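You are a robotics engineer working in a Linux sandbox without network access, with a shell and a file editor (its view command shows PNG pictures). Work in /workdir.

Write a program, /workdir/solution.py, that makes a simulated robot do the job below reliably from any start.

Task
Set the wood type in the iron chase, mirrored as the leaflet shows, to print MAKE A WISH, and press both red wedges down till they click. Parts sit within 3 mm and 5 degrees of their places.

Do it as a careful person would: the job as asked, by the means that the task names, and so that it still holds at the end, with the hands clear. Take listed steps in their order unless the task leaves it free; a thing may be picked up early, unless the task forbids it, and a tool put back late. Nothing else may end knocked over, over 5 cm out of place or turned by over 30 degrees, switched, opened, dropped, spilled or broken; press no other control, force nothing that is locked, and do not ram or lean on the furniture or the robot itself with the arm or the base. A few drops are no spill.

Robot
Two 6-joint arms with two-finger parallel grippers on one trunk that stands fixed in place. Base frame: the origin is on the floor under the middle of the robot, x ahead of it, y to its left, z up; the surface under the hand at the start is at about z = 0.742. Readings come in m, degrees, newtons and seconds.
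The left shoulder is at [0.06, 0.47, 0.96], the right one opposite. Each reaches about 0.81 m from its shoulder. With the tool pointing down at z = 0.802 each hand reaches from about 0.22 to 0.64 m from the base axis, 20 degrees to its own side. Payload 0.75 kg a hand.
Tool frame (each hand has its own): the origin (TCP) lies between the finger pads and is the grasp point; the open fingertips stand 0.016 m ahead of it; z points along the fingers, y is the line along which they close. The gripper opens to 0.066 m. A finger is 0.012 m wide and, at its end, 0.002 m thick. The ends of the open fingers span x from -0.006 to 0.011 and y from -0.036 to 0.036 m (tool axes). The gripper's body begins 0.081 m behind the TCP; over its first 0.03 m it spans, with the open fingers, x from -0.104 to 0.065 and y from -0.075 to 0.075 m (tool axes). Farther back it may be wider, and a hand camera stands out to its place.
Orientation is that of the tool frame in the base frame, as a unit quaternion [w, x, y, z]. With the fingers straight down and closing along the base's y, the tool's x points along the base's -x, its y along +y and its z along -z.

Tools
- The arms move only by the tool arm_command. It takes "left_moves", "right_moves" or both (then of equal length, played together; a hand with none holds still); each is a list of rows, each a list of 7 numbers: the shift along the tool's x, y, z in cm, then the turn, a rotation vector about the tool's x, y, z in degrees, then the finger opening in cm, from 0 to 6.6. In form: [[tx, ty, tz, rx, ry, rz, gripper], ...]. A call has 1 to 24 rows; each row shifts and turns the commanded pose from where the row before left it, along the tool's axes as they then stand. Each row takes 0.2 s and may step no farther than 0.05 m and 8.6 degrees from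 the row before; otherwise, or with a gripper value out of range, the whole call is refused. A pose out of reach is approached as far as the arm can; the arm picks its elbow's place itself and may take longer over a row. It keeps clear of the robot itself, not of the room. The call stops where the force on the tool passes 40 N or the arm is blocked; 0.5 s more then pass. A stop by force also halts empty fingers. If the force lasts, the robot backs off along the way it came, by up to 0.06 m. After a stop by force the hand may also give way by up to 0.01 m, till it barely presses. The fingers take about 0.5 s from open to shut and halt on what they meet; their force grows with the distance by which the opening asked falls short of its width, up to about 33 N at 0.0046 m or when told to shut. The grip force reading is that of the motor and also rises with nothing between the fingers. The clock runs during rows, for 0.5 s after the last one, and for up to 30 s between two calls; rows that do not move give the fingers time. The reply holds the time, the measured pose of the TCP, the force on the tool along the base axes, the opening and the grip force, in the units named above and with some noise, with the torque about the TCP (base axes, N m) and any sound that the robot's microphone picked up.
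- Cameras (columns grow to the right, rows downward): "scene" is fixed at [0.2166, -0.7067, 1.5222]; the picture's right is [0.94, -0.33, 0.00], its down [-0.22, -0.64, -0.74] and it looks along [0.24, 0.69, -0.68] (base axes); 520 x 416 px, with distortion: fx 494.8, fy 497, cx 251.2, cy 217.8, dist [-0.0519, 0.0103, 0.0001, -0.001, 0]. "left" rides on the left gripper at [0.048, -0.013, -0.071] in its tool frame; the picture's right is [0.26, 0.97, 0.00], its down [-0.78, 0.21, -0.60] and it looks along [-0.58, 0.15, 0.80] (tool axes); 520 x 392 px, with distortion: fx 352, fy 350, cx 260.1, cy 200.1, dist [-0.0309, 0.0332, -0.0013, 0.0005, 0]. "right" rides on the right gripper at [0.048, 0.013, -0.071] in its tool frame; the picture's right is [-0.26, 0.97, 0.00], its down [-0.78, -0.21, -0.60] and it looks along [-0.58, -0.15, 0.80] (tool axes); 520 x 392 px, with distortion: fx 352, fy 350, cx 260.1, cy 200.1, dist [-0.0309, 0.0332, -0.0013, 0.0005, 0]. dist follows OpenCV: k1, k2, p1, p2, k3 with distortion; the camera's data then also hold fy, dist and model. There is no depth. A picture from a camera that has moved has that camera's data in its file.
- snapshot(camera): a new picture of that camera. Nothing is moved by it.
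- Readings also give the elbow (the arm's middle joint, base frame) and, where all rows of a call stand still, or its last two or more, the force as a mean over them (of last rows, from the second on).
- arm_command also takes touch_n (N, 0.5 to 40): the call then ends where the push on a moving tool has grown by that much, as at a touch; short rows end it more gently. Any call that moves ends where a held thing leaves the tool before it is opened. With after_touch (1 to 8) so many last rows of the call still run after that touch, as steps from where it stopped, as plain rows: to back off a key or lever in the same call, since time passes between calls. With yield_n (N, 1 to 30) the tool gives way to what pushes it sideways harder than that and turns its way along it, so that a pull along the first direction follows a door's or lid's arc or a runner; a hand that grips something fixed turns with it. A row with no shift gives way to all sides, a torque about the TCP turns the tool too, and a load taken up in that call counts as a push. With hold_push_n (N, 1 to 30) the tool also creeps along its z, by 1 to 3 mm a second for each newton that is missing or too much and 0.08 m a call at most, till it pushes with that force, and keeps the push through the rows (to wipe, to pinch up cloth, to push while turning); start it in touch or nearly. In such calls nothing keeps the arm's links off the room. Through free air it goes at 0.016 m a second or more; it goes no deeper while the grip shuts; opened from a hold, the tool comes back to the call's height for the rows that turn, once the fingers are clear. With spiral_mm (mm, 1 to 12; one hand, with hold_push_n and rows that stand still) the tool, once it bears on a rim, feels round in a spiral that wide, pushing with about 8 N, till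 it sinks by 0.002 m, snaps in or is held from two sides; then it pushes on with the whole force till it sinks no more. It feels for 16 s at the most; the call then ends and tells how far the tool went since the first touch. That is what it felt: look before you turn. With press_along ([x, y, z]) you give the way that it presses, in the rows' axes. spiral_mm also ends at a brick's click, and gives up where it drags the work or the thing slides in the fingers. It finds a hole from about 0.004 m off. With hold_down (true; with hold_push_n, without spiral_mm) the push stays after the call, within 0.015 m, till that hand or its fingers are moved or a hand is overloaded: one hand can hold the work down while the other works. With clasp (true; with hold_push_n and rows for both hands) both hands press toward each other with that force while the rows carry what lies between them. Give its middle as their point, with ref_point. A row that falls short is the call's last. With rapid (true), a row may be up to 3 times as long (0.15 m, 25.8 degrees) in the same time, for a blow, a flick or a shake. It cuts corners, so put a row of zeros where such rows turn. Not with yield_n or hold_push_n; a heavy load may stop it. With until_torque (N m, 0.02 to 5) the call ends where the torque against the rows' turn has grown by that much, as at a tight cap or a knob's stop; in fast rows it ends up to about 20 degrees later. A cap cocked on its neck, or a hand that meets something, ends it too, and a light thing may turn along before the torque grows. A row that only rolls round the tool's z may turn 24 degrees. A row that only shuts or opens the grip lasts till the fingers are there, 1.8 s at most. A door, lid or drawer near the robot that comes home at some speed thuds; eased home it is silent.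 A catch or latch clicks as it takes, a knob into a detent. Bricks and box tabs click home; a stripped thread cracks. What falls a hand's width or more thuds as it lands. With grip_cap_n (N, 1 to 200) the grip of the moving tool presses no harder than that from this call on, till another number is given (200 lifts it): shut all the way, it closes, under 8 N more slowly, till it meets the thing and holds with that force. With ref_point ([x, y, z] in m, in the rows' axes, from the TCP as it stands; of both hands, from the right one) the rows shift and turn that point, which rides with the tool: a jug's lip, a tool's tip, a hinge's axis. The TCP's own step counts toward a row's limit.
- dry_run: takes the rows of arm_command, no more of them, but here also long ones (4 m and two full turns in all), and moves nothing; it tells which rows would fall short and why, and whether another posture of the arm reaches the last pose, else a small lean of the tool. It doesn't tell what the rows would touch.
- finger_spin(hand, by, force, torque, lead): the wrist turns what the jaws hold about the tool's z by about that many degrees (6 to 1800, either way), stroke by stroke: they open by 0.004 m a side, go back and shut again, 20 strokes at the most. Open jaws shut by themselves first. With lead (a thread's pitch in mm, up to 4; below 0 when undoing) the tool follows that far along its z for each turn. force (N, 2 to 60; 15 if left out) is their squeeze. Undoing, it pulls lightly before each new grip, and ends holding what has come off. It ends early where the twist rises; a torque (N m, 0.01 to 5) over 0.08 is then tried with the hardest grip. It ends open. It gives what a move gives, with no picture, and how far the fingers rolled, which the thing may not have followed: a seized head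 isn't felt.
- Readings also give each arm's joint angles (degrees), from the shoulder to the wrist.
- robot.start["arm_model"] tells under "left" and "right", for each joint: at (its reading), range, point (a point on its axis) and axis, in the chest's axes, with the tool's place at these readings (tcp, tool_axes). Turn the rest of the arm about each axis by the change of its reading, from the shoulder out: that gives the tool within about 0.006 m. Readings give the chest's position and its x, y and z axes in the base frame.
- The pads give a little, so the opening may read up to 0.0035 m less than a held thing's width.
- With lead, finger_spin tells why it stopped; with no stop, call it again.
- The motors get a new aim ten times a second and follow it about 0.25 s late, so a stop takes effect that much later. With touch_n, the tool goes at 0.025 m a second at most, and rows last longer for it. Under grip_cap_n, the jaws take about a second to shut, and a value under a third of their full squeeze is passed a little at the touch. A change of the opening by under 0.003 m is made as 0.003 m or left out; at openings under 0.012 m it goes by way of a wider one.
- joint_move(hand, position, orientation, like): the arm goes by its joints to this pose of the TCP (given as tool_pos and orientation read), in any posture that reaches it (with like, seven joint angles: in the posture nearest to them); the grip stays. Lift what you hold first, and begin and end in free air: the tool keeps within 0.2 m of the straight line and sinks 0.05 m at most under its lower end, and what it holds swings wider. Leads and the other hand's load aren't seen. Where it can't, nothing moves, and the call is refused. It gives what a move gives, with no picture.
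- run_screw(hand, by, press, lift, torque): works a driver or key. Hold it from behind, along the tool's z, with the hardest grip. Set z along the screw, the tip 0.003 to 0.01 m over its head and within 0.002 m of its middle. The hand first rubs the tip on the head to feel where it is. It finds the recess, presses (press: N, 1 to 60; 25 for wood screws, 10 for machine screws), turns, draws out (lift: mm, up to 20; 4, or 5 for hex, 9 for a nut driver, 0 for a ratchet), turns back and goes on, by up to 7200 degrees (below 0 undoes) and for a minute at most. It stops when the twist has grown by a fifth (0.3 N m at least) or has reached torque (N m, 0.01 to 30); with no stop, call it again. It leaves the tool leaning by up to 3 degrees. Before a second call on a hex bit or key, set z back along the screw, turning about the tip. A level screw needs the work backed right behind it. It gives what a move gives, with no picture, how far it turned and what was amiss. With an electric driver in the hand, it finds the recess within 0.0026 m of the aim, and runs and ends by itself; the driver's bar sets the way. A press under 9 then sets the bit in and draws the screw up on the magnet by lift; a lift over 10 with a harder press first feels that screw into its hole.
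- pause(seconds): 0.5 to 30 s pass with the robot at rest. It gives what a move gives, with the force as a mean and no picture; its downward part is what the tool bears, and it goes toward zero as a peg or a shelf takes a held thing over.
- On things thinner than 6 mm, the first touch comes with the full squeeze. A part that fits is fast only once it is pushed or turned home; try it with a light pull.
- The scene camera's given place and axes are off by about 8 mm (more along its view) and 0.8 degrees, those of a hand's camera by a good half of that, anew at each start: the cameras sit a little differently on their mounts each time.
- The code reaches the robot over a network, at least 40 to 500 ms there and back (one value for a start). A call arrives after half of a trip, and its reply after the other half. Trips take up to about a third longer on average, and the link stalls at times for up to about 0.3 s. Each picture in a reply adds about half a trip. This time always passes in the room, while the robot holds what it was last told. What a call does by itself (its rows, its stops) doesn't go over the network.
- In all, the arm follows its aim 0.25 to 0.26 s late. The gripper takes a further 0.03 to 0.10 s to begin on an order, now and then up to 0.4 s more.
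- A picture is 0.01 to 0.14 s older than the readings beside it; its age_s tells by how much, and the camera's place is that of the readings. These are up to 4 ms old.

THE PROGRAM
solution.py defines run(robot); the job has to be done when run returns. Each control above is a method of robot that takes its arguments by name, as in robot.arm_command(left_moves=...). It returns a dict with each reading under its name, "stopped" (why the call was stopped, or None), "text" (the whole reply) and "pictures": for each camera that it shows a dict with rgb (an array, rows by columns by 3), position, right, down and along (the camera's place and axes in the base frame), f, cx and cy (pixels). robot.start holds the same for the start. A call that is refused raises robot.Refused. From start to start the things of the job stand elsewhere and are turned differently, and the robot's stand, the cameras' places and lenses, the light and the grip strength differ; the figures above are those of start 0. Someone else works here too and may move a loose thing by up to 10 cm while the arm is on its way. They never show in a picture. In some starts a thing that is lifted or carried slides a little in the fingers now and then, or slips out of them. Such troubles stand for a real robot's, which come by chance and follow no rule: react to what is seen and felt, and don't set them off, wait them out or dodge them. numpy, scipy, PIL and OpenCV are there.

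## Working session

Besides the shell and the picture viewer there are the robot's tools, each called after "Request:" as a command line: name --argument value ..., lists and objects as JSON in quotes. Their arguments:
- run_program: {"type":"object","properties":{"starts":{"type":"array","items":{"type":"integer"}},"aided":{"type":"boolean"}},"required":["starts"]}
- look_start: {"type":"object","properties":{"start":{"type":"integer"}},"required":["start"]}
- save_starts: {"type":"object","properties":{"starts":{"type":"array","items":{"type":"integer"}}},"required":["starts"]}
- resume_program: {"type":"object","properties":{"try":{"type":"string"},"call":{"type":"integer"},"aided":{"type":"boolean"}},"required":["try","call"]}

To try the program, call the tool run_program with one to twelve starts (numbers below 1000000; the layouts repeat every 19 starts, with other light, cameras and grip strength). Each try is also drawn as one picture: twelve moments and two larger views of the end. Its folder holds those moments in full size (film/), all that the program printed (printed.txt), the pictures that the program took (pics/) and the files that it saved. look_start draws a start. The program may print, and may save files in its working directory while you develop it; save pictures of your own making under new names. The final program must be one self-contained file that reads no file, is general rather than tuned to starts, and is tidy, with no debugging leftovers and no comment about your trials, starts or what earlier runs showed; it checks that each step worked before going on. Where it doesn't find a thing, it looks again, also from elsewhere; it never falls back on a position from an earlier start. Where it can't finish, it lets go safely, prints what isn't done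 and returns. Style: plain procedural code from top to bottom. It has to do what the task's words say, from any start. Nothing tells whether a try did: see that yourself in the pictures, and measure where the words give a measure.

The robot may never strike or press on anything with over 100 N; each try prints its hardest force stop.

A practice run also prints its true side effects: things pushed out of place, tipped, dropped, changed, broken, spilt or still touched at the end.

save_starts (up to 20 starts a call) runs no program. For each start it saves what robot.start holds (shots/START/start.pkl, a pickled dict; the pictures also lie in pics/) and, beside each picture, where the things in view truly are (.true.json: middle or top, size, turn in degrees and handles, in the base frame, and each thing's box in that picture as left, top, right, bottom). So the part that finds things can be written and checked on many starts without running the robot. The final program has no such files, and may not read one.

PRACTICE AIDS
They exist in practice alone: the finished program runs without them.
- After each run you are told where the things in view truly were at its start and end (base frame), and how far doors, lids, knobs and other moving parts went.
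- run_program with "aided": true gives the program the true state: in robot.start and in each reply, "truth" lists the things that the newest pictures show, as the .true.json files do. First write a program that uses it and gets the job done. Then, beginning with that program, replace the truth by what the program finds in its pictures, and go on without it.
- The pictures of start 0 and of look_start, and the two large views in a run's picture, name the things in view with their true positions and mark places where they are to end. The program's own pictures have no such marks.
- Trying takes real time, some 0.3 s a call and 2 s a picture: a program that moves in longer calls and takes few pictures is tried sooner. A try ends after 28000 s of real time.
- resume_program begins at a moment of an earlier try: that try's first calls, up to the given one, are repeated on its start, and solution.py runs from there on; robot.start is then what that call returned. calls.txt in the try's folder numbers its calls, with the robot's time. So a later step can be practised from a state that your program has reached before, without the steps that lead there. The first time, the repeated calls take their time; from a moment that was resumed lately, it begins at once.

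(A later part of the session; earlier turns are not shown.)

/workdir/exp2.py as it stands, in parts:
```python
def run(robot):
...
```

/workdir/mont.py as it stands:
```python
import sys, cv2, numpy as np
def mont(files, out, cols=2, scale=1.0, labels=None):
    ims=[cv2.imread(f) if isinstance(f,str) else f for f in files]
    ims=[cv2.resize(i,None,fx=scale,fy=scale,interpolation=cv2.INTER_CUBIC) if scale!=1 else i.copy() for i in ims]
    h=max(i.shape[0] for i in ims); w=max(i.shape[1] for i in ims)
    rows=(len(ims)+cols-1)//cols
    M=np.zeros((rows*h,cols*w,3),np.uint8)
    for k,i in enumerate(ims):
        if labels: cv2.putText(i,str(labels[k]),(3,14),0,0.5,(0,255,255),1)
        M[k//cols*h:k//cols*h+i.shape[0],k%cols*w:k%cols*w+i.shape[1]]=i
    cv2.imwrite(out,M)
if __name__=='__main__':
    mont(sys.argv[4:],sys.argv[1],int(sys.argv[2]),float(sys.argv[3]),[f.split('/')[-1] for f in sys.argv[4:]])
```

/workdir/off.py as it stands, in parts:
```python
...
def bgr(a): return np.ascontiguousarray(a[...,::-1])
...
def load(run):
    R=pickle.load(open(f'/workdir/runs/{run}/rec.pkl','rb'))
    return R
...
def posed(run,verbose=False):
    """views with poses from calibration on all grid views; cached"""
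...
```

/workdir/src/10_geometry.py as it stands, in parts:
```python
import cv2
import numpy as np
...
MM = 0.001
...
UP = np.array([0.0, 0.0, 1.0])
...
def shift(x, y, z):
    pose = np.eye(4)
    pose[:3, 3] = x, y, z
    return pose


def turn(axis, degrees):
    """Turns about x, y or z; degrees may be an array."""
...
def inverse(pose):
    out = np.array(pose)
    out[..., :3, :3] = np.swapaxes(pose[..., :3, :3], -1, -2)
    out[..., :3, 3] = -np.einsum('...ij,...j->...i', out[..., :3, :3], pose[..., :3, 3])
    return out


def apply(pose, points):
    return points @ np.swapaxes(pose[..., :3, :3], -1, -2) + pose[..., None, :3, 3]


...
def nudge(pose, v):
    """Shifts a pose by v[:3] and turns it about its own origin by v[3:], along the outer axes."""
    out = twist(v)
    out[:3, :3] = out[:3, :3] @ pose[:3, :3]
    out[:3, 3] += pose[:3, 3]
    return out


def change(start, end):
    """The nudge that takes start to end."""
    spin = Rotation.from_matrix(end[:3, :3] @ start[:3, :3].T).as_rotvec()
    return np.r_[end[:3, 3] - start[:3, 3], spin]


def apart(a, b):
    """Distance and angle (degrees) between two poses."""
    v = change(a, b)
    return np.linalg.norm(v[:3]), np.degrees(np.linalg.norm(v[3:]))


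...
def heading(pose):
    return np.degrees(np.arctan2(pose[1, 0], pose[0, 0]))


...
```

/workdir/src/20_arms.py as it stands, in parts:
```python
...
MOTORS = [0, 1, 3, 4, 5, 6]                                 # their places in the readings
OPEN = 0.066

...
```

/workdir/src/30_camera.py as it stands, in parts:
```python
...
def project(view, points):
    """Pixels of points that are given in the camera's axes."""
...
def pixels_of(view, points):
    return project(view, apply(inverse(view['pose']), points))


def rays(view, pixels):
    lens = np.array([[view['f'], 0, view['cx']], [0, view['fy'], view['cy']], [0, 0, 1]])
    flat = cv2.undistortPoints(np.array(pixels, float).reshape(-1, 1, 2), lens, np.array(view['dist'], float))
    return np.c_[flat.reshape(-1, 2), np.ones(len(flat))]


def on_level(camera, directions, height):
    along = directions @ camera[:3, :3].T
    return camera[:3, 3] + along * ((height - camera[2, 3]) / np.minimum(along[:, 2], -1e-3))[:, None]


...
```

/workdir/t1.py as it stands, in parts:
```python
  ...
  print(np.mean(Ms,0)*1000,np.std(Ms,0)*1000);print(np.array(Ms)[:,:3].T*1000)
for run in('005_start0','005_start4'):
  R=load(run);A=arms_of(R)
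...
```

View /workdir/v/a.png

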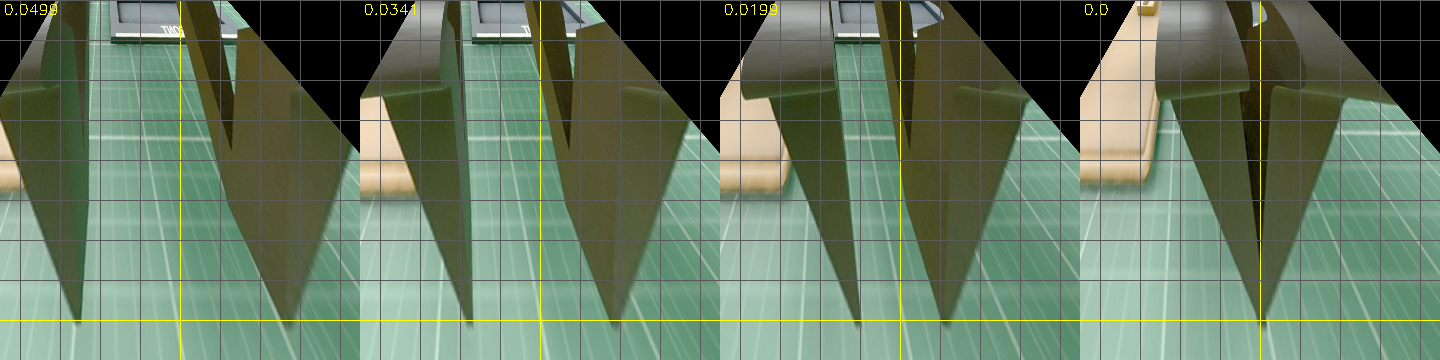

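```bash
cd /workdir && cat > src/40_shapes.py <<'E'


# ---------------------------------------------------------------- shapes (mm)

def mirrored(half):
    return half + [(-x, y) for x, y in half[::-1] if x]


def doubled(half):
    return half + [(-x, -y) for x, y in half]


def ring(radii, middle):
    angles = np.arange(len(radii)) * 2 * np.pi / len(radii)
    return list(zip(-np.sin(angles) * radii, np.cos(angles) * radii + middle))


def rectangle(x, y, middle=0.0):
    return [(x / 2, middle - y / 2), (x / 2, middle + y / 2), (-x / 2, middle + y / 2), (-x / 2, middle - y / 2)]


# Outlines run counter-clockwise, holes clockwise.
GLYPHS = {
    'M': [mirrored([(3.5, -15), (8.5, 0.5), (8.5, -15), (14.5, -15), (14.5, 15), (7, 15), (0, -4.5)])],
    'A': [mirrored([(3.9, -10), (5.2, -15), (11.4, -15), (3.1, 15)]), [(-2.4, -4.7), (0, 3.9), (2.4, -4.7)]],
    'K': [[(11, -15), (11, 15), (4.9, 15), (4.9, 2.2), (3.5, 2.2), (-3, 15), (-11, 15), (-3.1, 2.6),
           (-11, -15), (-3.4, -15), (2.3, -3.5), (4.9, -3.5), (4.9, -15)]],
    'E': [[(9, -15), (9, 15), (-9, 15), (-9, 9.4), (3, 9.4), (3, 2.8), (-5.3, 2.8), (-5.3, -2.8), (3, -2.8),
           (3, -9.4), (-9, -9.4), (-9, -15)]],
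    'star': [ring(np.array([16, 6.4] * 5), -1)],
    'W': [mirrored([(0, 2), (3.2, -15), (9.8, -15), (16.5, 15), (10.3, 15), (6.8, -1.5), (3, 15)])],
    'I': [rectangle(6, 30)],
    'S': [doubled([(-3.9, 5.4), (-2.8, 8.2), (0, 9.2), (2.8, 8.5), (3.6, 6.8), (-8.4, -3), (-9.6, -7.6),
                   (-7.2, -12.4), (-3.8, -14.4), (0, -15), (3.6, -14.5), (6.8, -12.8), (9.6, -7.8)])[::-1]],
    'H': [doubled([(4.4, -2.8), (4.4, -15), (10.5, -15), (10.5, 15), (4.4, 15), (4.4, 2.8)])],
    '!': [mirrored([(2, -5.7), (3.7, 15)]), ring(np.full(10, 3.6), -11.4)],
}
WIDTHS = {'M': 33, 'A': 27, 'K': 26, 'E': 22, 'spacer': 13, 'star': 36, 'W': 37, 'I': 12, 'S': 24, 'H': 25, '!': 14}
SIZES = {kind: np.array([width, 34, 21]) * MM for kind, width in WIDTHS.items()}
SIZES.update(wedge=np.array([16, 33, 30]) * MM, chase=np.array([193.4, 120, 16]) * MM,
             tray=np.array([330, 210, 16]) * MM)
RELIEF = 2 * MM
WEDGE_PROFILE = mirrored([(5, -15), (8, -6), (8, 15)])
STRIPE = rectangle(180, 3.2, -58.4)
LIGHT, RED, NOT_GREEN = range(3)            # the layers of a picture


def sides(outline, height):
    """Start, end and outward normal of each side of an outline."""
    starts = np.c_[np.array(outline) * MM, np.full(len(outline), height)]
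    ends = np.roll(starts, -1, 0)
    normals = np.cross(ends - starts, UP)
    return zip(starts, ends, normals / np.linalg.norm(normals, axis=1)[:, None])


def edge(start, end, darker, first, second, layer):
    """Points along an edge. It shows where both first and second face the camera."""
    length = np.linalg.norm(end - start)
    count = int(length / (1.5 * MM + length / 100)) + 1
    points = start + np.outer((np.arange(count) + 0.5) / count, end - start)
    return np.c_[points, np.tile(np.r_[darker, first, second, layer], (count, 1))]


def creases(outline, height):
    """The edges of a convex prism, once for each of the two faces that meet there."""
    walls, lift = list(sides(outline, -height / 2)), UP * height
    for (start, end, normal), before in zip(walls, walls[-1:] + walls):
        for a, b, one, other in ((start, end, normal, -UP), (start + lift, end + lift, normal, UP),
                                 (start, start + lift, normal, before[2])):
            for face, neighbour in ((one, other), (other, one)):
                out = neighbour - face * (neighbour @ face)
                yield a, b, out / np.linalg.norm(out), face, neighbour


def turned(edges, pose):
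    rows = np.array(edges)
    rows[:, :12] = (rows[:, :12].reshape(-1, 3) @ pose[:3, :3].T).reshape(-1, 12)
    return rows


@functools.cache
def edges_of(kind, up):
    """The edges that show on a thing whose axis `up` points upward."""
    x, y, z = SIZES[kind]
    if kind == 'wedge':
        rows = [edge(a, b, out, face, -other, RED) for a, b, out, face, other in creases(WEDGE_PROFILE, y)]
        return turned(np.concatenate(rows), turn('x', 90))
    body = creases(rectangle(x / MM, y / MM), z)
    if kind in WIDTHS:
        rows = [edge(a, b, out, face, face, LIGHT) for a, b, out, face, _ in body if face @ up > 0.9]
    else:
        rows = [edge(a, b, out, face, -other, NOT_GREEN) for a, b, out, face, other in body]
    for outline in GLYPHS.get(kind, []):
        rows += [edge(a, b, -out, UP, out, LIGHT) for a, b, out in sides(outline, z / 2)]
        rows += [edge(a, b, -out, UP, -out, LIGHT) for a, b, out in sides(outline, z / 2 + RELIEF)]
    if kind == 'chase':
        rows += [edge(a, b, out, UP, UP, LIGHT) for a, b, out in sides(STRIPE, z / 2)]
    return np.concatenate(rows)


def top_axis(pose):
    """Which of a thing's own axes points upward."""
    k = np.argmax(np.abs(pose[2, :3]))
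    return tuple(np.eye(3)[k] * np.sign(pose[2, k]))


def twins(kind):
    """The turns after which a thing looks the same."""
    axes = 'zxy' if kind == 'spacer' else 'z' if kind in ('H', 'I', 'S', 'wedge', 'tray') else ''
    return [np.eye(4)] + [turn(axis, 180) for axis in axes]


def finger_points(opening, sign, depths):
    """Corners of a finger's cross-sections, so far behind its tip, in the tool's axes."""
    return np.array([(x, sign * (opening / 2 + y), FINGERTIP - d) for d in depths
                     for x in (-2.5 * MM - 0.16 * d, 7.5 * MM + 0.25 * d) for y in (0, 1.5 * MM + 0.37 * d)])
E
cat > src/50_seeing.py <<'E'


# ---------------------------------------------------------------- finding things

def layers_of(view):
    """Lightness, redness and lack of green; not a number where the fingers hide the room."""
    if 'layers' not in view:
        r, g, b = cv2.split(cv2.GaussianBlur(view['rgb'].astype(np.float32), (0, 0), 0.7))
        total = r + g + b + 60
        layers = cv2.merge([np.log(r + g + 50), 2 * (r - 1.5 * g) / total, 3 * ((r + b) / 2 - g) / total])
        hidden = np.zeros(r.shape, np.uint8)
        for sign in (-1, 1):
            root = [(x, sign * (view['width'] / 2 + y), z) for x in (-0.015, 0.01, 0.034)
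                    for y in (0, 0.015, 0.03) for z in (-0.038, -0.05, -0.065)]
            for piece in (finger_points(view['width'], sign, (0, 0.02, 0.04, 0.056)), np.array(root)):
                pixels = np.clip(pixels_of(view, apply(view['tool'], piece)), -3000, 3000)
                cv2.fillConvexPoly(hidden, cv2.convexHull(pixels.astype(np.int32)), 1)
        layers[cv2.dilate(hidden, np.ones((11, 11))) > 0] = np.nan
        view['layers'] = layers
    return view['layers']


def sample(image, pixels):
    return cv2.remap(image, pixels.astype(np.float32), None, cv2.INTER_LINEAR, borderValue=(np.nan,) * 4)


def slopes_from_above(views, middle, reach, step, layer):
    """The edges that the views agree on, in a level square around the middle."""
    ticks = np.arange(-reach, reach + step / 2, step)
    ground = np.stack([*np.meshgrid(ticks, ticks), np.zeros((len(ticks),) * 2)], -1) + middle
    total, weight = 0.0, 0.15
    for view in views:
        local = apply(inverse(view['pose']), ground)
        flat = cv2.GaussianBlur(sample(layers_of(view), project(view, local))[..., layer], (3, 3), 0.7)
        slope = np.stack(np.gradient(flat)[::-1], -1)
        slope /= np.linalg.norm(slope, axis=-1, keepdims=True) + 0.04
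        steep = (view['pose'][2, 3] - middle[2]) / np.linalg.norm(local, axis=-1, keepdims=True)
        seen = np.isfinite(slope.sum(-1, keepdims=True)) * (local[..., 2:] > 0.02) * np.clip(steep, 0, 1) ** 3
        total, weight = total + np.nan_to_num(slope) * seen, weight + seen
    return (total / weight).astype(np.float32)


def matches(slopes, step, kind, rest, count):
    """The best places (x, y from the middle, and heading) for a thing's outline, seen from above."""
    edges = turned(edges_of(kind, top_axis(rest)), rest)
    edges = edges[(edges[:, 8] > 0.5) & (edges[:, 11] > -0.01) & (edges[:, 12] == edges[0, 12])]
    half = int(np.hypot(edges[:, 0], edges[:, 1]).max() / step) + 2
    best, angles = np.zeros(slopes.shape[:2], np.float32), np.zeros(slopes.shape[:2])
    padded = cv2.copyMakeBorder(slopes, half, half, half, half, cv2.BORDER_CONSTANT)
    for angle in np.linspace(0, 360, 4 * max(half, 18), endpoint=False):
        rows = turned(edges, turn('z', angle))
        template = np.zeros((2 * half + 1, 2 * half + 1, 2), np.float32)
        columns, lines = np.round(rows[:, :2].T / step).astype(int) + half
        np.add.at(template, (lines, columns), -rows[:, 3:5] / len(rows))
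        score = cv2.matchTemplate(padded, template, cv2.TM_CCORR)
        angles[score > best] = angle
        best = np.maximum(best, score)
    peaks = np.argwhere((best == cv2.dilate(best, np.ones((half, half)))) & (best > 0.12))
    peaks = sorted(peaks, key=lambda p: -best[tuple(p)])[:count]
    return [(*((p[::-1] - (len(best) - 1) / 2) * step), angles[tuple(p)]) for p in peaks]


ACROSS = np.arange(-12, 12.1, 0.5)          # pixels


def edge_contrast(view, edges, pose):
    """The edge points in sight, their pixels and normals, and how the layer drops across them."""
    toward = apply(inverse(pose), view['pose'][None, :3, 3]) - edges[:, :3]
    toward /= np.linalg.norm(toward, axis=1)[:, None]
    edges = edges[((edges[:, 6:9] * toward).sum(1) > 0.05) & ((edges[:, 9:12] * toward).sum(1) > 0)]
    points, darker = edges[:, :3], edges[:, 3:6]
    pixels, ahead, aside = (pixels_of(view, apply(pose, points + d * 1e-4))
                            for d in (0, np.cross(darker, edges[:, 6:9]), darker))
    normals = (ahead - pixels)[:, ::-1] * [-1, 1]
    normals *= (np.sign((normals * (aside - pixels)).sum(1)) / (np.linalg.norm(normals, axis=1) + 1e-12))[:, None]
    if len(edges) == 0:
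        return points, pixels, normals, np.zeros((0, len(ACROSS)))
    profiles = sample(layers_of(view), pixels[:, None] + normals[:, None] * ACROSS[:, None])
    drop = -2 * np.gradient(profiles[np.arange(len(edges)), :, edges[:, 12].astype(int)], axis=1)
    seen = np.isfinite(drop[:, np.abs(ACROSS) <= 2].sum(1))
    return points[seen], pixels[seen], normals[seen], np.nan_to_num(drop[seen])


def support(views, kind, pose):
    """How well the pictures bear out a pose (0 to 1), and how many whole outlines they showed."""
    edges = edges_of(kind, top_axis(pose))
    marks = [np.zeros(0)]
    for view in views:
        drop = edge_contrast(view, edges, pose)[3]
        here = drop[:, np.abs(ACROSS) <= 0.5].mean(1)
        marks.append(np.clip(here, 0, None) / (drop[:, np.abs(ACROSS) <= 3].max(1, initial=0) + 0.02))
    marks = np.concatenate(marks)
    whole = ((edges[:, 6:9] @ pose[2, :3] > 0.5) & (edges[:, 9:12] @ (pose[2, :3] + pose[0, :3] * 0.01 + pose[1, :3] * 0.003) > 0)).sum()
    return marks.sum() / max(len(marks), 0.5 * whole), len(marks) / whole


def fit(views, kind, pose, freedom, windows=(4, 4, 3, 2, 2, 1.5, 1.5, 1.5)):
    """Moves a thing's edges onto those in the pictures. The columns of freedom are its likely nudges."""
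    edges, x = edges_of(kind, top_axis(pose)), np.zeros(freedom.shape[1])
    for window in windows:
        now = nudge(pose, freedom @ x)
        nearby = [nudge(pose, freedom @ (x + 1e-3 * e)) for e in np.eye(len(x))]
        system, wanted = [np.eye(len(x))], [-x]
        for view in views:
            points, pixels, normals, drop = edge_contrast(view, edges, now)
            pull = np.clip(drop, 0, None) ** 2 * np.exp(-0.5 * (ACROSS / window) ** 2)
            offset = pull @ ACROSS / (pull.sum(1) + 1e-9)
            strength = np.sqrt(pull.max(1, initial=0))
            weight = strength / (strength + 0.03) / np.sqrt(1 + (2 * offset / window) ** 2)
            motion = [((pixels_of(view, apply(near, points)) - pixels) * normals).sum(1) / 1e-3 for near in nearby]
            system.append(np.transpose(motion) * weight[:, None])
            wanted.append(offset * weight)
        x = x + np.linalg.lstsq(np.concatenate(system), np.concatenate(wanted), rcond=None)[0]
    return nudge(pose, freedom @ x)


def on_ground(shift_mm, turn_degrees, rise_mm=0.0, tilt_degrees=0.0):
    return np.diag(np.r_[np.array([shift_mm, shift_mm, rise_mm]) * MM,
                         np.radians([tilt_degrees, tilt_degrees, turn_degrees])])
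E
sed -i 's/^import cv2$/import functools\n\nimport cv2/; s/^OPEN = 0.066$/OPEN = 0.066\nFINGERTIP = 0.016                                           # ahead of the TCP/' src/10_geometry.py src/20_arms.py
cat >> off.py <<'E'
def draw(v,items,scale=2,im=None):
    im=cv2.resize(bgr(v['rgb']),None,fx=scale,fy=scale,interpolation=cv2.INTER_CUBIC) if im is None else im
    for kind,pose in items:
        p=edge_contrast(v,edges_of(kind,top_axis(pose)),pose)[1]
        for u in p: cv2.circle(im,tuple(np.round(((u+0.5)*scale-0.5)*16).astype(int)),8,(255,255,0),-1,cv2.LINE_AA,4)
    return im
def crop(v,kind,pose,size=110,scale=3):
    c=pixels_of(v,pose[None,:3,3])[0]
    return cv2.getRectSubPix(draw(v,[(kind,pose)],scale),(size*scale,size*scale),tuple(c*scale))
KIND={'blank spacer block':'spacer','star block':'star','exclamation mark block':'!','red wedge':'wedge','iron chase':'chase','type tray':'tray'}
def kind_of(n): return KIND.get(n) or (n.split()[1].upper() if n.startswith('letter') else None)
E
cat > t.py <<'E'
exec(open('off.py').read())
ims=[];lab=[];out=[]
for run in('005_start0','005_start4','005_start7'):
  V,A,T=posed(run)
  for v in V:
    tg=v.get('tag') or ''
    if 'block' not in tg: continue
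    c=min([t for t in T if t['name']==tg],key=lambda t:np.linalg.norm(np.array(t['centre'][:2])-v['tool'][:2,3]));k=kind_of(tg)
    mid=np.array([*c['centre'][:2],c['foot_top_z'][0]+0.022]);t0=time.time()
    sl=slopes_from_above([v],mid,0.06,0.0012,LIGHT)
    m=matches(sl,0.0012,k,np.eye(4),1)
    if not m: print(run,v['n'],k,'none');continue
    x,y,a=m[0];P=shift(mid[0]+x,mid[1]+y,c['foot_top_z'][0]+0.0105)@turn('z',a);t1=time.time()
    Q=fit([v],k,P,on_ground(5,10,2,1.5));s=support([v],k,Q)
    print(run[-1],v['n'],k,'d',change(P,Q)[:3]*1000,np.degrees(change(P,Q)[3:]),'vs truth',(Q[:2,3]-c['centre'][:2])*1000,round((heading(Q)-c['yaw']+90)%180-90,1),np.round(s,2),round(t1-t0,2),round(time.time()-t1,2))
    if s[0]>0.5: out.append((run,v['n'],k,Q))
    if run=='005_start0' or k in'SH': ims.append(crop(v,k,Q,90));lab.append(v['n'])
pickle.dump(out,open('/tmp/fits.pkl','wb'))
mont(ims[:24],'v/a.png',6,1.0,lab)
E
python3 t.py
```

```text
0 23 A d [-0.4  -0.43  0.33] [ 0.16 -0.59  0.68] vs truth [-13.6  -14.83] -0.3 [0.79 1.  ] 0.14 0.01
0 25 A d [-1.14 -0.76  0.49] [-0.02 -0.11  0.59] vs truth [-14.34 -15.16] -0.4 [0.68 0.73] 0.13 0.01
0 27 H d [ 0.28 -0.71  1.22] [-1.36 -0.27  0.02] vs truth [-23.72  31.69] -90.0 [0.51 0.98] 0.12 0.01
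0 30 H d [-0.05 -0.38 -0.5 ] [ 0.86 -0.37 -0.77] vs truth [-13.25  41.62] -0.8 [0.41 0.85] 0.12 0.01
0 103 M d [-0.3  -0.37 -0.05] [-0.27 -0.46 -0.04] vs truth [-13.5  -14.77] -0.2 [0.67 1.  ] 0.14 0.01
0 105 M d [0.28 0.72 0.13] [ 0.11  0.48 -0.1 ] vs truth [-14.12 -14.88] -0.2 [0.76 1.  ] 0.14 0.01
0 108 K d [-0.38 -0.27  0.67] [0.11 0.15 2.03] vs truth [-13.58 -14.67] -0.0 [0.75 1.  ] 0.13 0.01
0 110 K d [ 0.55 -1.02 -0.16] [-0.83 -0.32  2.04] vs truth [-13.85 -15.42] -0.0 [0.62 1.  ] 0.12 0.01
0 112 E d [-0.59 -0.47  0.22] [-0.31  0.32  0.19] vs truth [-13.79 -14.87] 0.2 [0.81 1.  ] 0.12 0.01
0 114 E d [-0.8  -0.17  0.38] [ 0.14 -0.01  0.35] vs truth [-14.   -14.57] 0.3 [0.69 1.  ] 0.12 0.01
0 116 spacer d [-0.7  -0.27  1.95] [ 0.06 -0.06 -1.96] vs truth [-13.9  -14.67] 0.0 [0.82 1.  ] 0.11 0.01
0 118 spacer d [ 0.17 -0.56 -1.14] [0.27 0.49 0.02] vs truth [14.57 11.44] -8.0 [0.65 1.  ] 0.11 0.01
0 120 A d [-0.16 -1.08 -0.54] [-0.91 -0.01 -0.02] vs truth [-13.36 -15.48] -0.3 [0.75 1.  ] 0.12 0.01
0 122 A d [0.09 0.63 0.42] [-0.38 -0.11  0.03] vs truth [-14.31 -14.97] -0.2 [0.81 1.  ] 0.12 0.01
0 125 star d [-0.37 -0.22  2.12] [1.47 0.3  0.21] vs truth [-13.57 -14.62] -0.3 [0.82 1.  ] 0.15 0.01
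0 127 star d [0.55 0.36 1.13] [-0.15 -0.09  0.29] vs truth [-13.85 -14.04] -0.3 [0.78 1.  ] 0.15 0.01
0 129 W d [-0.48 -0.83 -0.38] [-0.72 -0.51 -0.48] vs truth [-13.68 -15.23] 0.4 [0.68 1.  ] 0.15 0.01
0 131 W d [ 0.44 -0.49  0.31] [-0.34 -0.48 -0.79] vs truth [-13.96 -14.89] 0.1 [0.75 1.  ] 0.15 0.01
0 134 I d [0.41 0.55 1.67] [ 0.18 -0.16 -0.93] vs truth [-13.99 -15.05] 0.1 [0.84 1.  ] 0.11 0.01
0 136 I d [ 0.3  -0.1   0.85] [ 0.02  0.16 -0.95] vs truth [-14.1 -14.5] 0.1 [0.8 1. ] 0.11 0.01
0 138 ! d [ 0.4  -0.65 -0.29] [-0.3   0.09  2.07] vs truth [-14.   -15.05] 0.1 [0.82 1.  ] 0.12 0.01
4 23 A d [-1.01 -0.7  -0.2 ] [ 0.41 -0.52  0.54] vs truth [-13.01 -15.1 ] -0.5 [0.76 0.65] 0.13 0.01
4 25 A d [ 0.58 -0.19  1.14] [ 0.07 -0.47  0.86] vs truth [-13.82 -14.59] -0.1 [0.78 1.  ] 0.13 0.01
4 28 E d [-0.02  0.96  0.  ] [ 0.76 -0.21 -0.59] vs truth [-15.62 -21.84] -1.6 [0.77 0.99] 0.12 0.01
4 30 E d [ 0.93 -0.89  0.34] [ 0.45 -0.88  5.03] vs truth [-13.47 -15.29] -1.0 [0.74 0.6 ] 0.12 0.01
4 32 star d [0.07 0.34 1.55] [-0.17 -0.74  0.29] vs truth [-13.13 -15.26] -0.7 [0.8  0.97] 0.15 0.01
4 34 star d [ 0.91 -0.25 -0.46] [-0.82 -0.77  4.48] vs truth [-13.49 -14.65] -0.6 [0.81 0.5 ] 0.15 0.01
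4 36 S d [ 0.63 -1.02  1.32] [-0.26 -0.09 -1.73] vs truth [ -7.77 -15.42] -0.7 [0.33 1.  ] 0.12 0.01
4 39 H d [-0.17 -0.75  0.13] [-0.87  0.41 -0.22] vs truth [-13.37 -15.15] -0.2 [0.78 1.  ] 0.13 0.01
4 41 H d [-0.45 -0.25  1.88] [5.55 0.42 0.31] vs truth [-13.65   0.95] 0.3 [0.3 1. ] 0.13 0.01
4 113 M d [ 0.3  -0.6   0.18] [-0.2   0.22  1.91] vs truth [-14.1 -15. ] 0.2 [0.75 1.  ] 0.14 0.01
4 115 M d [0.26 0.14 0.31] [-0.04 -2.11 -0.28] vs truth [ 44.66 -40.66] 83.7 [0.37 0.73] 0.14 0.01
4 117 K d [-0.82  0.57  0.4 ] [ 0.31 -0.09 -0.13] vs truth [-14.02 -15.03] 0.6 [0.72 0.47] 0.13 0.01
005_start4 119 K none
4 121 spacer d [ 0.79 -1.19  1.1 ] [-0.01 -0.22  0.11] vs truth [ -2.81 -57.59] -11.9 [0.44 1.  ] 0.11 0.01
005_start4 123 spacer none
4 125 A d [0.4  0.94 0.04] [ 0.21  0.01 -0.01] vs truth [-14.   -14.66] -0.3 [0.78 1.  ] 0.13 0.01
4 127 A d [-0.37  0.66  0.46] [-0.5  -0.31 -1.92] vs truth [ 38.03 -38.94] 68.9 [0.26 0.7 ] 0.13 0.01
4 129 W d [0.38 0.69 0.46] [ 0.41 -0.02 -0.82] vs truth [-14.02 -14.91] 0.4 [0.72 0.46] 0.16 0.01
005_start4 131 W none
4 133 I d [-1.95 -0.18  0.  ] [-0.03  0.09  7.53] vs truth [-13.95 -14.58] -0.5 [0.59 0.35] 0.12 0.01
005_start4 135 I none
7 23 A d [0.6  0.5  0.53] [ 0.2  -0.5   0.65] vs truth [-13.8 -15.1] -0.3 [0.78 1.  ] 0.14 0.01
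7 25 A d [-0.91 -0.54  0.39] [0.   0.04 0.74] vs truth [-14.11 -14.94] -0.3 [0.67 0.72] 0.13 0.01
7 27 H d [-0.54 -0.53  0.75] [-0.59 -0.45 -2.12] vs truth [-13.74 -14.93] -0.2 [0.81 1.  ] 0.13 0.01
7 29 H d [ 0.19 -0.41  0.49] [0.7  0.28 2.42] vs truth [-14.21 -14.81] -0.4 [0.81 0.76] 0.13 0.01
```

View /workdir/v/a.png

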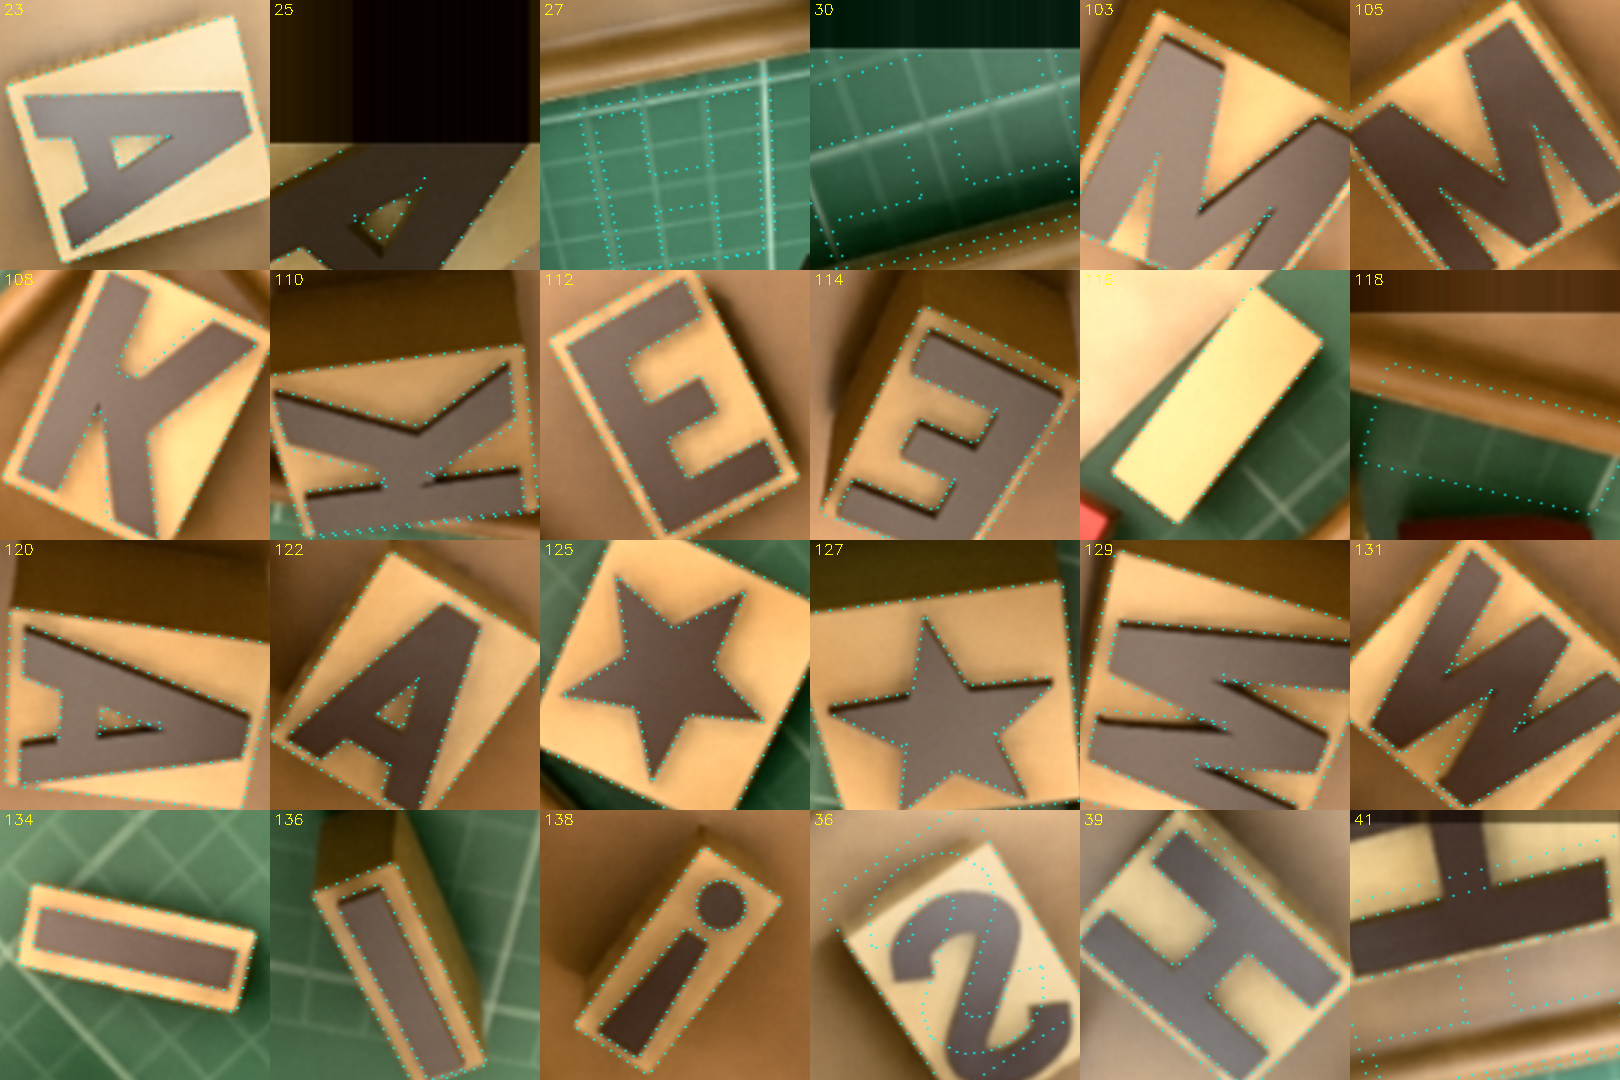

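```bash
cd /workdir && sed -i 's/(9.6, -7.8)\])\[::-1\]\]/(9.6, -7.8)])]/' src/40_shapes.py && cat > t.py <<'E'
exec(open('off.py').read())
from scipy.optimize import least_squares as LS
def area(o):
    o=np.array(o);return np.sum(o[:,0]*np.roll(o[:,1],-1)-o[:,1]*np.roll(o[:,0],-1))/2
print({k:[round(area(o)) for o in g] for k,g in GLYPHS.items()})
if area(GLYPHS['S'][0])<0: GLYPHS['S'][0]=GLYPHS['S'][0][::-1];print('flip')
obs={}
for run in('005_start0','005_start4','005_start7'):
  V,A,T=posed(run)
  for v in V:
    for c in T:
        k=kind_of(c['name'])
        if k not in GLYPHS: continue
        P=shift(c['centre'][0]-0.014,c['centre'][1]-0.015,c['foot_top_z'][0]+0.0105)@turn('z',c['yaw'])
        if np.linalg.norm(v['pose'][:3,3]-P[:3,3])>0.22 or v['width']<0.06: continue
        if support([v],k,P)[1]<0.9: continue
        Q=fit([v],k,P,on_ground(2,2,1,.5))
        if support([v],k,Q)[0]>0.55 and apart(P,Q)[0]<0.002: obs.setdefault(k,[]).append([v,Q])
def segd(p,o):
    a=o;b=np.roll(o,-1,0);d=b-a;t=np.clip(((p[:,None]-a)*d).sum(-1)/(d*d).sum(-1),0,1)
    q=a+t[...,None]*d;D=np.linalg.norm(p[:,None]-q,axis=-1);j=D.argmin(1)
    n=np.c_[d[:,1],-d[:,0]]/np.linalg.norm(d,axis=1)[:,None]
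    return ((p-a[j])*n[j]).sum(1),D.min(1)
for k,L in obs.items():
  for it in range(4):
    edges_of.cache_clear();pts=[]
    for o in L:
        v=o[0];o[1]=Q=fit([v],k,o[1],on_ground(2,2,0.5,.5))
        E=edges_of(k,(0.,0.,1.));E=E[(np.abs(E[:,11])<0.5)]
        p,px,n,drop=edge_contrast(v,E,Q)
        pull=np.clip(drop,0,None)**2*np.exp(-0.5*(ACROSS/2.5)**2);off=pull@ACROSS/(pull.sum(1)+1e-9)
        cam=inverse(Q)@v['pose'];g=pull.max(1)>0.002
        for z in np.unique(p[:,2].round(5)):
            m=g&(np.abs(p[:,2]-z)<1e-4)
            if m.any(): pts.append(on_level(cam,rays(v,(px+n*off[:,None])[m]),z)[:,:2]*1000)
    pts=np.concatenate(pts);new=[]
    D=np.array([segd(pts,np.array(o,float))[1] for o in GLYPHS[k]]).argmin(0)
    for i,o in enumerate(GLYPHS[k]):
        o=np.array(o,float);pp=pts[D==i]
        r=LS(lambda x:np.r_[segd(pp,o+x.reshape(-1,2))[0],x*0.3],np.zeros(o.size),loss='soft_l1',f_scale=0.2)
        new.append(o+r.x.reshape(-1,2))
    GLYPHS[k]=new
  print(k,len(L),[[tuple(map(float,p)) for p in o.round(1)] for o in new])
E
python3 t.py
```

```text
{'M': [656], 'A': [390, -21], 'K': [419], 'E': [361], 'star': [301], 'W': [614], 'I': [180], 'S': [334], 'H': [415], '!': [118, 38]}
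A 17 [[(4.0, -9.9), (5.7, -14.8), (11.5, -14.8), (3.0, 14.8), (-3.0, 14.8), (-11.5, -14.8), (-5.6, -14.8), (-3.9, -10.0)], [(-2.7, -5.1), (-0.0, 4.9), (2.7, -5.0)]]
I 6 [[(2.9, -14.8), (3.0, 14.8), (-3.1, 14.8), (-3.1, -14.8)]]
M 5 [[(2.9, -14.9), (8.5, 2.2), (8.5, -15.0), (14.4, -14.9), (14.4, 14.8), (6.5, 14.8), (0.0, -5.5), (-6.6, 14.8), (-14.5, 14.8), (-14.5, -14.7), (-8.6, -14.9), (-8.8, 3.3), (-3.1, -14.8)]]
! 5 [[(1.9, -5.3), (3.6, 14.7), (-3.6, 14.8), (-1.9, -5.4)], [(0.1, -8.1), (-2.1, -8.6), (-3.3, -10.4), (-3.3, -12.4), (-2.4, -13.8), (-0.2, -15.0), (2.1, -14.0), (3.3, -12.5), (3.2, -10.5), (2.2, -8.8)]]
K 2 [[(10.9, -14.7), (11.3, 15.0), (4.9, 14.8), (4.9, 2.2), (3.9, 2.4), (-4.1, 14.9), (-11.0, 14.9), (-2.9, 2.0), (-11.0, -14.8), (-4.3, -14.9), (1.4, -3.5), (4.7, -5.4), (5.0, -14.8)]]
E 10 [[(8.9, -14.8), (9.0, 14.8), (-9.0, 14.7), (-9.1, 9.5), (3.0, 9.4), (3.1, 3.0), (-5.1, 2.8), (-5.1, -2.2), (3.0, -2.4), (3.0, -9.4), (-9.0, -9.5), (-9.1, -14.8)]]
W 8 [[(0.3, 3.4), (4.4, -14.8), (9.9, -14.8), (16.4, 14.8), (10.5, 14.8), (6.9, -1.7), (2.9, 14.8), (-2.5, 14.8), (-6.6, -3.0), (-10.5, 14.8), (-16.5, 14.9), (-10.0, -14.8), (-3.9, -14.8)]]
star 7 [[(-0.0, 15.0), (-4.0, 4.2), (-15.2, 3.7), (-6.5, -3.4), (-9.6, -14.4), (-0.0, -8.0), (9.5, -14.4), (6.4, -3.3), (15.2, 3.7), (3.8, 4.1)]]
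H 7 [[(4.4, -2.6), (4.6, -14.7), (10.4, -14.7), (10.4, 14.7), (4.6, 14.7), (4.5, 2.8), (-4.4, 2.8), (-4.6, 14.7), (-10.5, 14.7), (-10.4, -14.7), (-4.7, -14.7), (-4.4, -2.8)]]
S 3 [[(-4.6, 6.0), (-3.1, 8.9), (-0.3, 9.4), (2.4, 8.9), (3.4, 6.5), (-8.9, -3.9), (-9.8, -7.9), (-7.5, -11.7), (-3.7, -13.9), (-0.1, -14.5), (3.9, -14.1), (7.2, -12.7), (9.6, -8.4), (4.7, -5.8), (3.3, -8.8), (-0.0, -9.2), (-2.5, -8.7), (-2.8, -5.8), (8.8, 3.8), (10.0, 7.8), (7.7, 11.5), (3.3, 14.3), (-0.0, 14.8), (-3.8, 14.4), (-7.5, 12.2), (-9.3, 8.5)]]
```

```bash
cd /workdir && python3 - <<'E'
s=open('src/40_shapes.py').read()
a=s.index("GLYPHS = {");b=s.index("WIDTHS =")
s=s[:a]+'''GLYPHS = {
    'M': [mirrored([(3, -15), (8.6, 2.8), (8.6, -15), (14.5, -15), (14.5, 15), (6.5, 15), (0, -5.5)])],
    'A': [mirrored([(4, -10), (5.6, -15), (11.5, -15), (3, 15)]), [(-2.7, -5), (0, 4.9), (2.7, -5)]],
    'K': [[(11, -15), (11, 15), (5, 15), (5, 0.7), (-4.1, 15), (-11, 15), (-2.9, 2), (-11, -15), (-4.3, -15),
           (1.4, -3.5), (5, -5.4), (5, -15)]],
    'E': [[(9, -15), (9, 15), (-9, 15), (-9, 9.5), (3, 9.5), (3, 3), (-5.1, 3), (-5.1, -2.4), (3, -2.4),
           (3, -9.5), (-9, -9.5), (-9, -15)]],
    'star': [ring(np.array([16.2, 6.7] * 5), -1.3)],
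    'W': [mirrored([(0, 3.4), (4.1, -15), (10, -15), (16.5, 15), (10.5, 15), (6.7, -2.3), (2.7, 15)])],
    'I': [rectangle(6, 30)],
    'S': [doubled([(-4.6, 5.9), (-3.2, 8.8), (0, 9.3), (2.5, 8.8), (3.1, 6.2), (-8.8, -3.8), (-9.9, -7.8),
                   (-7.6, -11.7), (-3.5, -14.2), (0, -14.8), (3.9, -14.3), (7.4, -12.5), (9.5, -8.4)])],
    'H': [doubled([(4.5, -2.7), (4.5, -15), (10.5, -15), (10.5, 15), (4.5, 15), (4.5, 2.7)])],
    '!': [mirrored([(1.9, -5.4), (3.6, 15)]), ring(np.full(10, 3.6), -11.4)],
}
'''+s[b:]
open('src/40_shapes.py','w').write(s)
E
cat > t.py <<'E'
exec(open('off.py').read())
LY=turn('y',90)
sets=[]
for run in('005_start0','005_start4'):
  V,A,T=posed(run)
  for c in T:
    if c['name']!='red wedge': continue
    mid=np.array([c['centre'][0]-0.014,c['centre'][1]-0.015,c['centre'][2]])
    W=[v for v in V if v['side']=='right' and np.linalg.norm(v['pose'][:3,3]-mid)<0.24 and v['width']>0.06]
    sl=slopes_from_above(W,mid+[0,0,0.008],0.03,0.0012,RED);x,y,a=matches(sl,0.0012,'wedge',LY,1)[0]
    R=[]
    for d in(0,90,180,270):
        P=shift(mid[0]+x,mid[1]+y,mid[2])@turn('z',a+d)@LY;Q=fit(W,'wedge',P,on_ground(3,5,2,1.5));R.append((support(W,'wedge',Q),Q))
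    print(len(W),[np.round(r[0],2) for r in R]);Q=max(R,key=lambda r:r[0][0])[1];sets.append((W,Q))
    print('   single',[[round(support([v],'wedge',fit([v],'wedge',r[1],on_ground(1,2,1,1)))[0],2) for r in R] for v in W if support([v],'wedge',Q)[1]>0.7])
for tip in(3.5,4,4.5,5,5.5,6):
  row=[]
  for L in(7,8,9,10,11,12):
    WEDGE_PROFILE=mirrored([(tip,-15),(8,-15+L),(8,15)]);edges_of.cache_clear();e=[]
    for W,Q in sets:
      for v in W:
        if support([v],'wedge',Q)[1]<0.7: continue
        P=fit([v],'wedge',Q,on_ground(1,1,1,1),(2,2,1.5,1.5));drop=edge_contrast(v,edges_of('wedge',top_axis(P)),P)[3]
        pull=np.clip(drop,0,None)**2*np.exp(-0.5*(ACROSS/2)**2);off=pull@ACROSS/(pull.sum(1)+1e-9);e+=list(np.minimum(off**2,1.5))
    row.append(np.mean(e))
  print(tip,np.array(row)*100)
E
python3 t.py
```

```text
19 [array([ 0.75, 21.21]), array([ 0.32, 20.76]), array([ 0.78, 18.84]), array([ 0.37, 21.  ])]
   single [[np.float64(0.71), np.float64(0.63), np.float64(0.88), np.float64(0.48)], [np.float64(0.77), np.float64(0.76), np.float64(0.81), np.float64(0.76)], [np.float64(0.84), np.float64(0.57), np.float64(0.84), np.float64(0.63)], [np.float64(0.79), np.float64(0.38), np.float64(0.81), np.float64(0.49)], [np.float64(0.84), np.float64(0.47), np.float64(0.83), np.float64(0.46)], [np.float64(0.72), np.float64(0.5), np.float64(0.72), np.float64(0.48)], [np.float64(0.83), np.float64(0.55), np.float64(0.89), np.float64(0.54)], [np.float64(0.8), np.float64(0.44), np.float64(0.89), np.float64(0.64)], [np.float64(0.87), np.float64(0.37), np.float64(0.82), np.float64(0.35)], [np.float64(0.86), np.float64(0.35), np.float64(0.81), np.float64(0.33)]]
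11 [array([ 0.63, 21.34]), array([ 0.36, 21.  ]), array([ 0.72, 21.74]), array([ 0.35, 20.5 ])]
   single [[np.float64(0.61), np.float64(0.57), np.float64(0.87), np.float64(0.48)], [np.float64(0.56), np.float64(0.57), np.float64(0.7), np.float64(0.62)], [np.float64(0.72), np.float64(0.35), np.float64(0.8), np.float64(0.47)], [np.float64(0.51), np.float64(0.43), np.float64(0.72), np.float64(0.38)], [np.float64(0.65), np.float64(0.66), np.float64(0.72), np.float64(0.69)], [np.float64(0.67), np.float64(0.39), np.float64(0.78), np.float64(0.41)], [np.float64(0.82), np.float64(0.4), np.float64(0.84), np.float64(0.27)], [np.float64(0.7), np.float64(0.44), np.float64(0.83), np.float64(0.58)], [np.float64(0.82), np.float64(0.43), np.float64(0.81), np.float64(0.37)], [np.float64(0.81), np.float64(0.45), np.float64(0.81), np.float64(0.44)], [np.float64(0.76), np.float64(0.54), np.float64(0.83), np.float64(0.53)]]
13 [array([0.72, 5.21]), array([0.42, 5.34]), array([0.6 , 5.24]), array([0.39, 5.45])]
   single [[np.float64(0.81), np.float64(0.4), np.float64(0.65), np.float64(0.39)], [np.float64(0.85), np.float64(0.59), np.float64(0.68), np.float64(0.58)]]
19 [array([ 0.6 , 28.32]), array([ 0.43, 27.68]), array([ 0.67, 28.16]), array([ 0.46, 27.74])]
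   single [[np.float64(0.56), np.float64(0.42), np.float64(0.6), np.float64(0.46)], [np.float64(0.62), np.float64(0.31), np.float64(0.6), np.float64(0.39)], [np.float64(0.78), np.float64(0.56), np.float64(0.82), np.float64(0.69)], [np.float64(0.72), np.float64(0.56), np.float64(0.89), np.float64(0.67)], [np.float64(0.69), np.float64(0.47), np.float64(0.78), np.float64(0.59)], [np.float64(0.4), np.float64(0.6), np.float64(0.5), np.float64(0.51)], [np.float64(0.59), np.float64(0.39), np.float64(0.67), np.float64(0.34)], [np.float64(0.54), np.float64(0.45), np.float64(0.55), np.float64(0.48)], [np.float64(0.63), np.float64(0.39), np.float64(0.63), np.float64(0.37)], [np.float64(0.79), np.float64(0.74), np.float64(0.85), np.float64(0.77)], [np.float64(0.82), np.float64(0.79), np.float64(0.84), np.float64(0.82)], [np.float64(0.77), np.float64(0.62), np.float64(0.84), np.float64(0.53)], [np.float64(0.73), np.float64(0.58), np.float64(0.8), np.float64(0.51)]]
3.5 [26.64 26.03 25.66 26.44 27.06 28.33]
4 [25.62 25.03 24.49 24.92 25.35 26.2 ]
4.5 [24.14 23.92 23.54 23.82 23.99 24.58]
5 [24.05 23.38 22.88 22.82 22.89 23.41]
5.5 [25.21 24.75 24.08 23.95 23.7  24.02]
6 [28.04 27.77 27.05 26.92 26.43 26.86]
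```

```bash
cd /workdir && sed -i 's/^WEDGE_PROFILE = .*/WEDGE_PROFILE = mirrored([(5, -15), (8, -5), (8, 15)])/' src/40_shapes.py && cat > layouts.py <<'E'
import json,glob
LAY={}
for s in range(19):
    T={}
    for f in glob.glob(f'/workdir/shots/{s}/pics/*.true.json'):
        j=json.load(open(f));j=j if isinstance(j,list) else j.get('things',j)
        if len(j)>len(T): T=j
    LAY[s]=T
E
cat > t.py <<'E'
exec(open('off.py').read());exec(open('layouts.py').read())
for s,T in LAY.items():
    c=[t for t in T if 'chase' in t['name']][0]['centre']
    P=np.array([t['centre'] for t in T if 'block' in t['name'] or 'wedge' in t['name']])
    sp=[t for t in T if 'spacer' in t['name']]
    print(s,len(P),c[:2],'x',P[:,0].min(),P[:,0].max(),'y',P[:,1].min(),P[:,1].max(),'rel y',round(P[:,1].min()-c[1],3),'rel x',round(P[:,0].min()-c[0],3),round(P[:,0].max()-c[0],3),'spacer',[np.round(np.array(t['centre'])-[c[0],c[1],0],3) for t in sp])
E
python3 t.py
```

```text
0 14 [0.474, 0.185] x 0.297 0.519 y -0.315 0.009 rel y -0.5 rel x -0.177 0.045 spacer [array([-0.01, -0.49,  0.75])]
1 14 [0.474, 0.185] x 0.302 0.519 y -0.305 0.104 rel y -0.49 rel x -0.172 0.045 spacer [array([-0.09, -0.43,  0.76])]
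2 14 [0.474, 0.285] x 0.315 0.519 y -0.204 0.109 rel y -0.489 rel x -0.159 0.045 spacer [array([-0.02, -0.24,  0.76])]
3 14 [0.474, 0.135] x 0.315 0.519 y -0.357 -0.029 rel y -0.492 rel x -0.159 0.045 spacer [array([ 0.  , -0.22,  0.76])]
4 14 [0.524, 0.285] x 0.346 0.569 y -0.197 0.109 rel y -0.482 rel x -0.178 0.045 spacer [array([-0.05, -0.45,  0.76])]Traceback (most recent call last):
  File "/workdir/t.py", line 3, in <module>
    c=[t for t in T if 'chase' in t['name']][0]['centre']
      ~~~~~~~~~~~~~~~~~~~~~~~~~~~~~~~~~~~~~~^^^
IndexError: list index out of range
```

```bash
cd /workdir && cat > layouts.py <<'E'
import json,glob
LAY={}
for s in range(19):
    T=[]
    for f in glob.glob(f'/workdir/shots/{s}/pics/*.true.json'):
        j=json.load(open(f));j=j if isinstance(j,list) else j.get('things',j)
        for t in j:
            if not any(u['name']==t['name'] and u.get('centre')==t.get('centre') for u in T): T.append(t)
    if not any('chase' in t['name'] for t in T):
        c=[t for t in T if 'tray' in t['name']][0]['centre']
        T.append({'name':'iron chase','centre':[c[0]+0.02,c[1]+0.3,0.75],'yaw':-90.})
    LAY[s]=T
E
python3 t.py | sed 's/array//'
```

```text
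Traceback (most recent call last):
  File "/workdir/t.py", line 1, in <module>
    exec(open('off.py').read());exec(open('layouts.py').read())
                                ~~~~^^^^^^^^^^^^^^^^^^^^^^^^^^^
  File "<string>", line 10, in <module>
IndexError: list index out of range
```

```bash
cd /workdir && for s in 5 6 8; do ls shots/$s/pics; python3 -c "
import json,glob
for f in glob.glob('shots/$s/pics/*.true.json'): print(f,[t['name'][:12] for t in json.load(open(f))])"; done 2>&1 | cut -c1-300
```

```text
000_left.json
000_left.png
000_left.true.json
000_right.json
000_right.png
000_right.true.json
000_scene.json
000_scene.png
000_scene.true.json
Traceback (most recent call last):
  File "<string>", line 3, in <module>
    for f in glob.glob('shots/5/pics/*.true.json'): print(f,[t['name'][:12] for t in json.load(open(f))])
                                                             ~^^^^^^^^
TypeError: string indices must be integers, not 'str'
000_left.json
000_left.png
000_left.true.json
000_right.json
000_right.png
000_right.true.json
000_scene.json
000_scene.png
000_scene.true.json
Traceback (most recent call last):
  File "<string>", line 3, in <module>
    for f in glob.glob('shots/6/pics/*.true.json'): print(f,[t['name'][:12] for t in json.load(open(f))])
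                                                             ~^^^^^^^^
TypeError: string indices must be integers, not 'str'
000_left.json
000_left.png
000_left.true.json
000_right.json
000_right.png
000_right.true.json
000_scene.json
000_scene.png
000_scene.true.json
Traceback (most recent call last):
  File "<string>", line 3, in <module>
    for f in glob.glob('shots/8/pics/*.true.json'): print(f,[t['name'][:12] for t in json.load(open(f))])
                                                             ~^^^^^^^^
TypeError: string indices must be integers, not 'str'
```

```bash
cd /workdir && python3 - <<'E'
import json,glob,pickle
for s in range(19):
  out=[]
  for f in sorted(glob.glob(f'shots/{s}/pics/*.true.json')):
    j=json.load(open(f));k=[x for x in j if isinstance(j[x],list)]
    out.append((k,[len(j[x]) for x in k],[t['name'] for t in j[k[0]] if 'block' not in t['name']][:5]))
  if s in(0,5,6): print(s,out)
E
```

```text
0 [(['things'], [16], ['red wedge', 'red wedge', 'iron chase', 'type tray']), (['things'], [16], ['red wedge', 'red wedge', 'iron chase', 'type tray']), (['things'], [16], ['red wedge', 'red wedge', 'iron chase', 'type tray'])]
5 [(['things'], [16], ['red wedge', 'red wedge', 'purple album page', 'blue album page']), (['things'], [16], ['red wedge', 'red wedge', 'purple album page', 'blue album page']), (['things'], [16], ['red wedge', 'red wedge', 'purple album page', 'blue album page'])]
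6 [(['things'], [16], ['red wedge', 'red wedge', 'type tray', 'iron chase']), (['things'], [16], ['red wedge', 'red wedge', 'type tray', 'iron chase']), (['things'], [16], ['red wedge', 'red wedge', 'type tray', 'iron chase'])]
```

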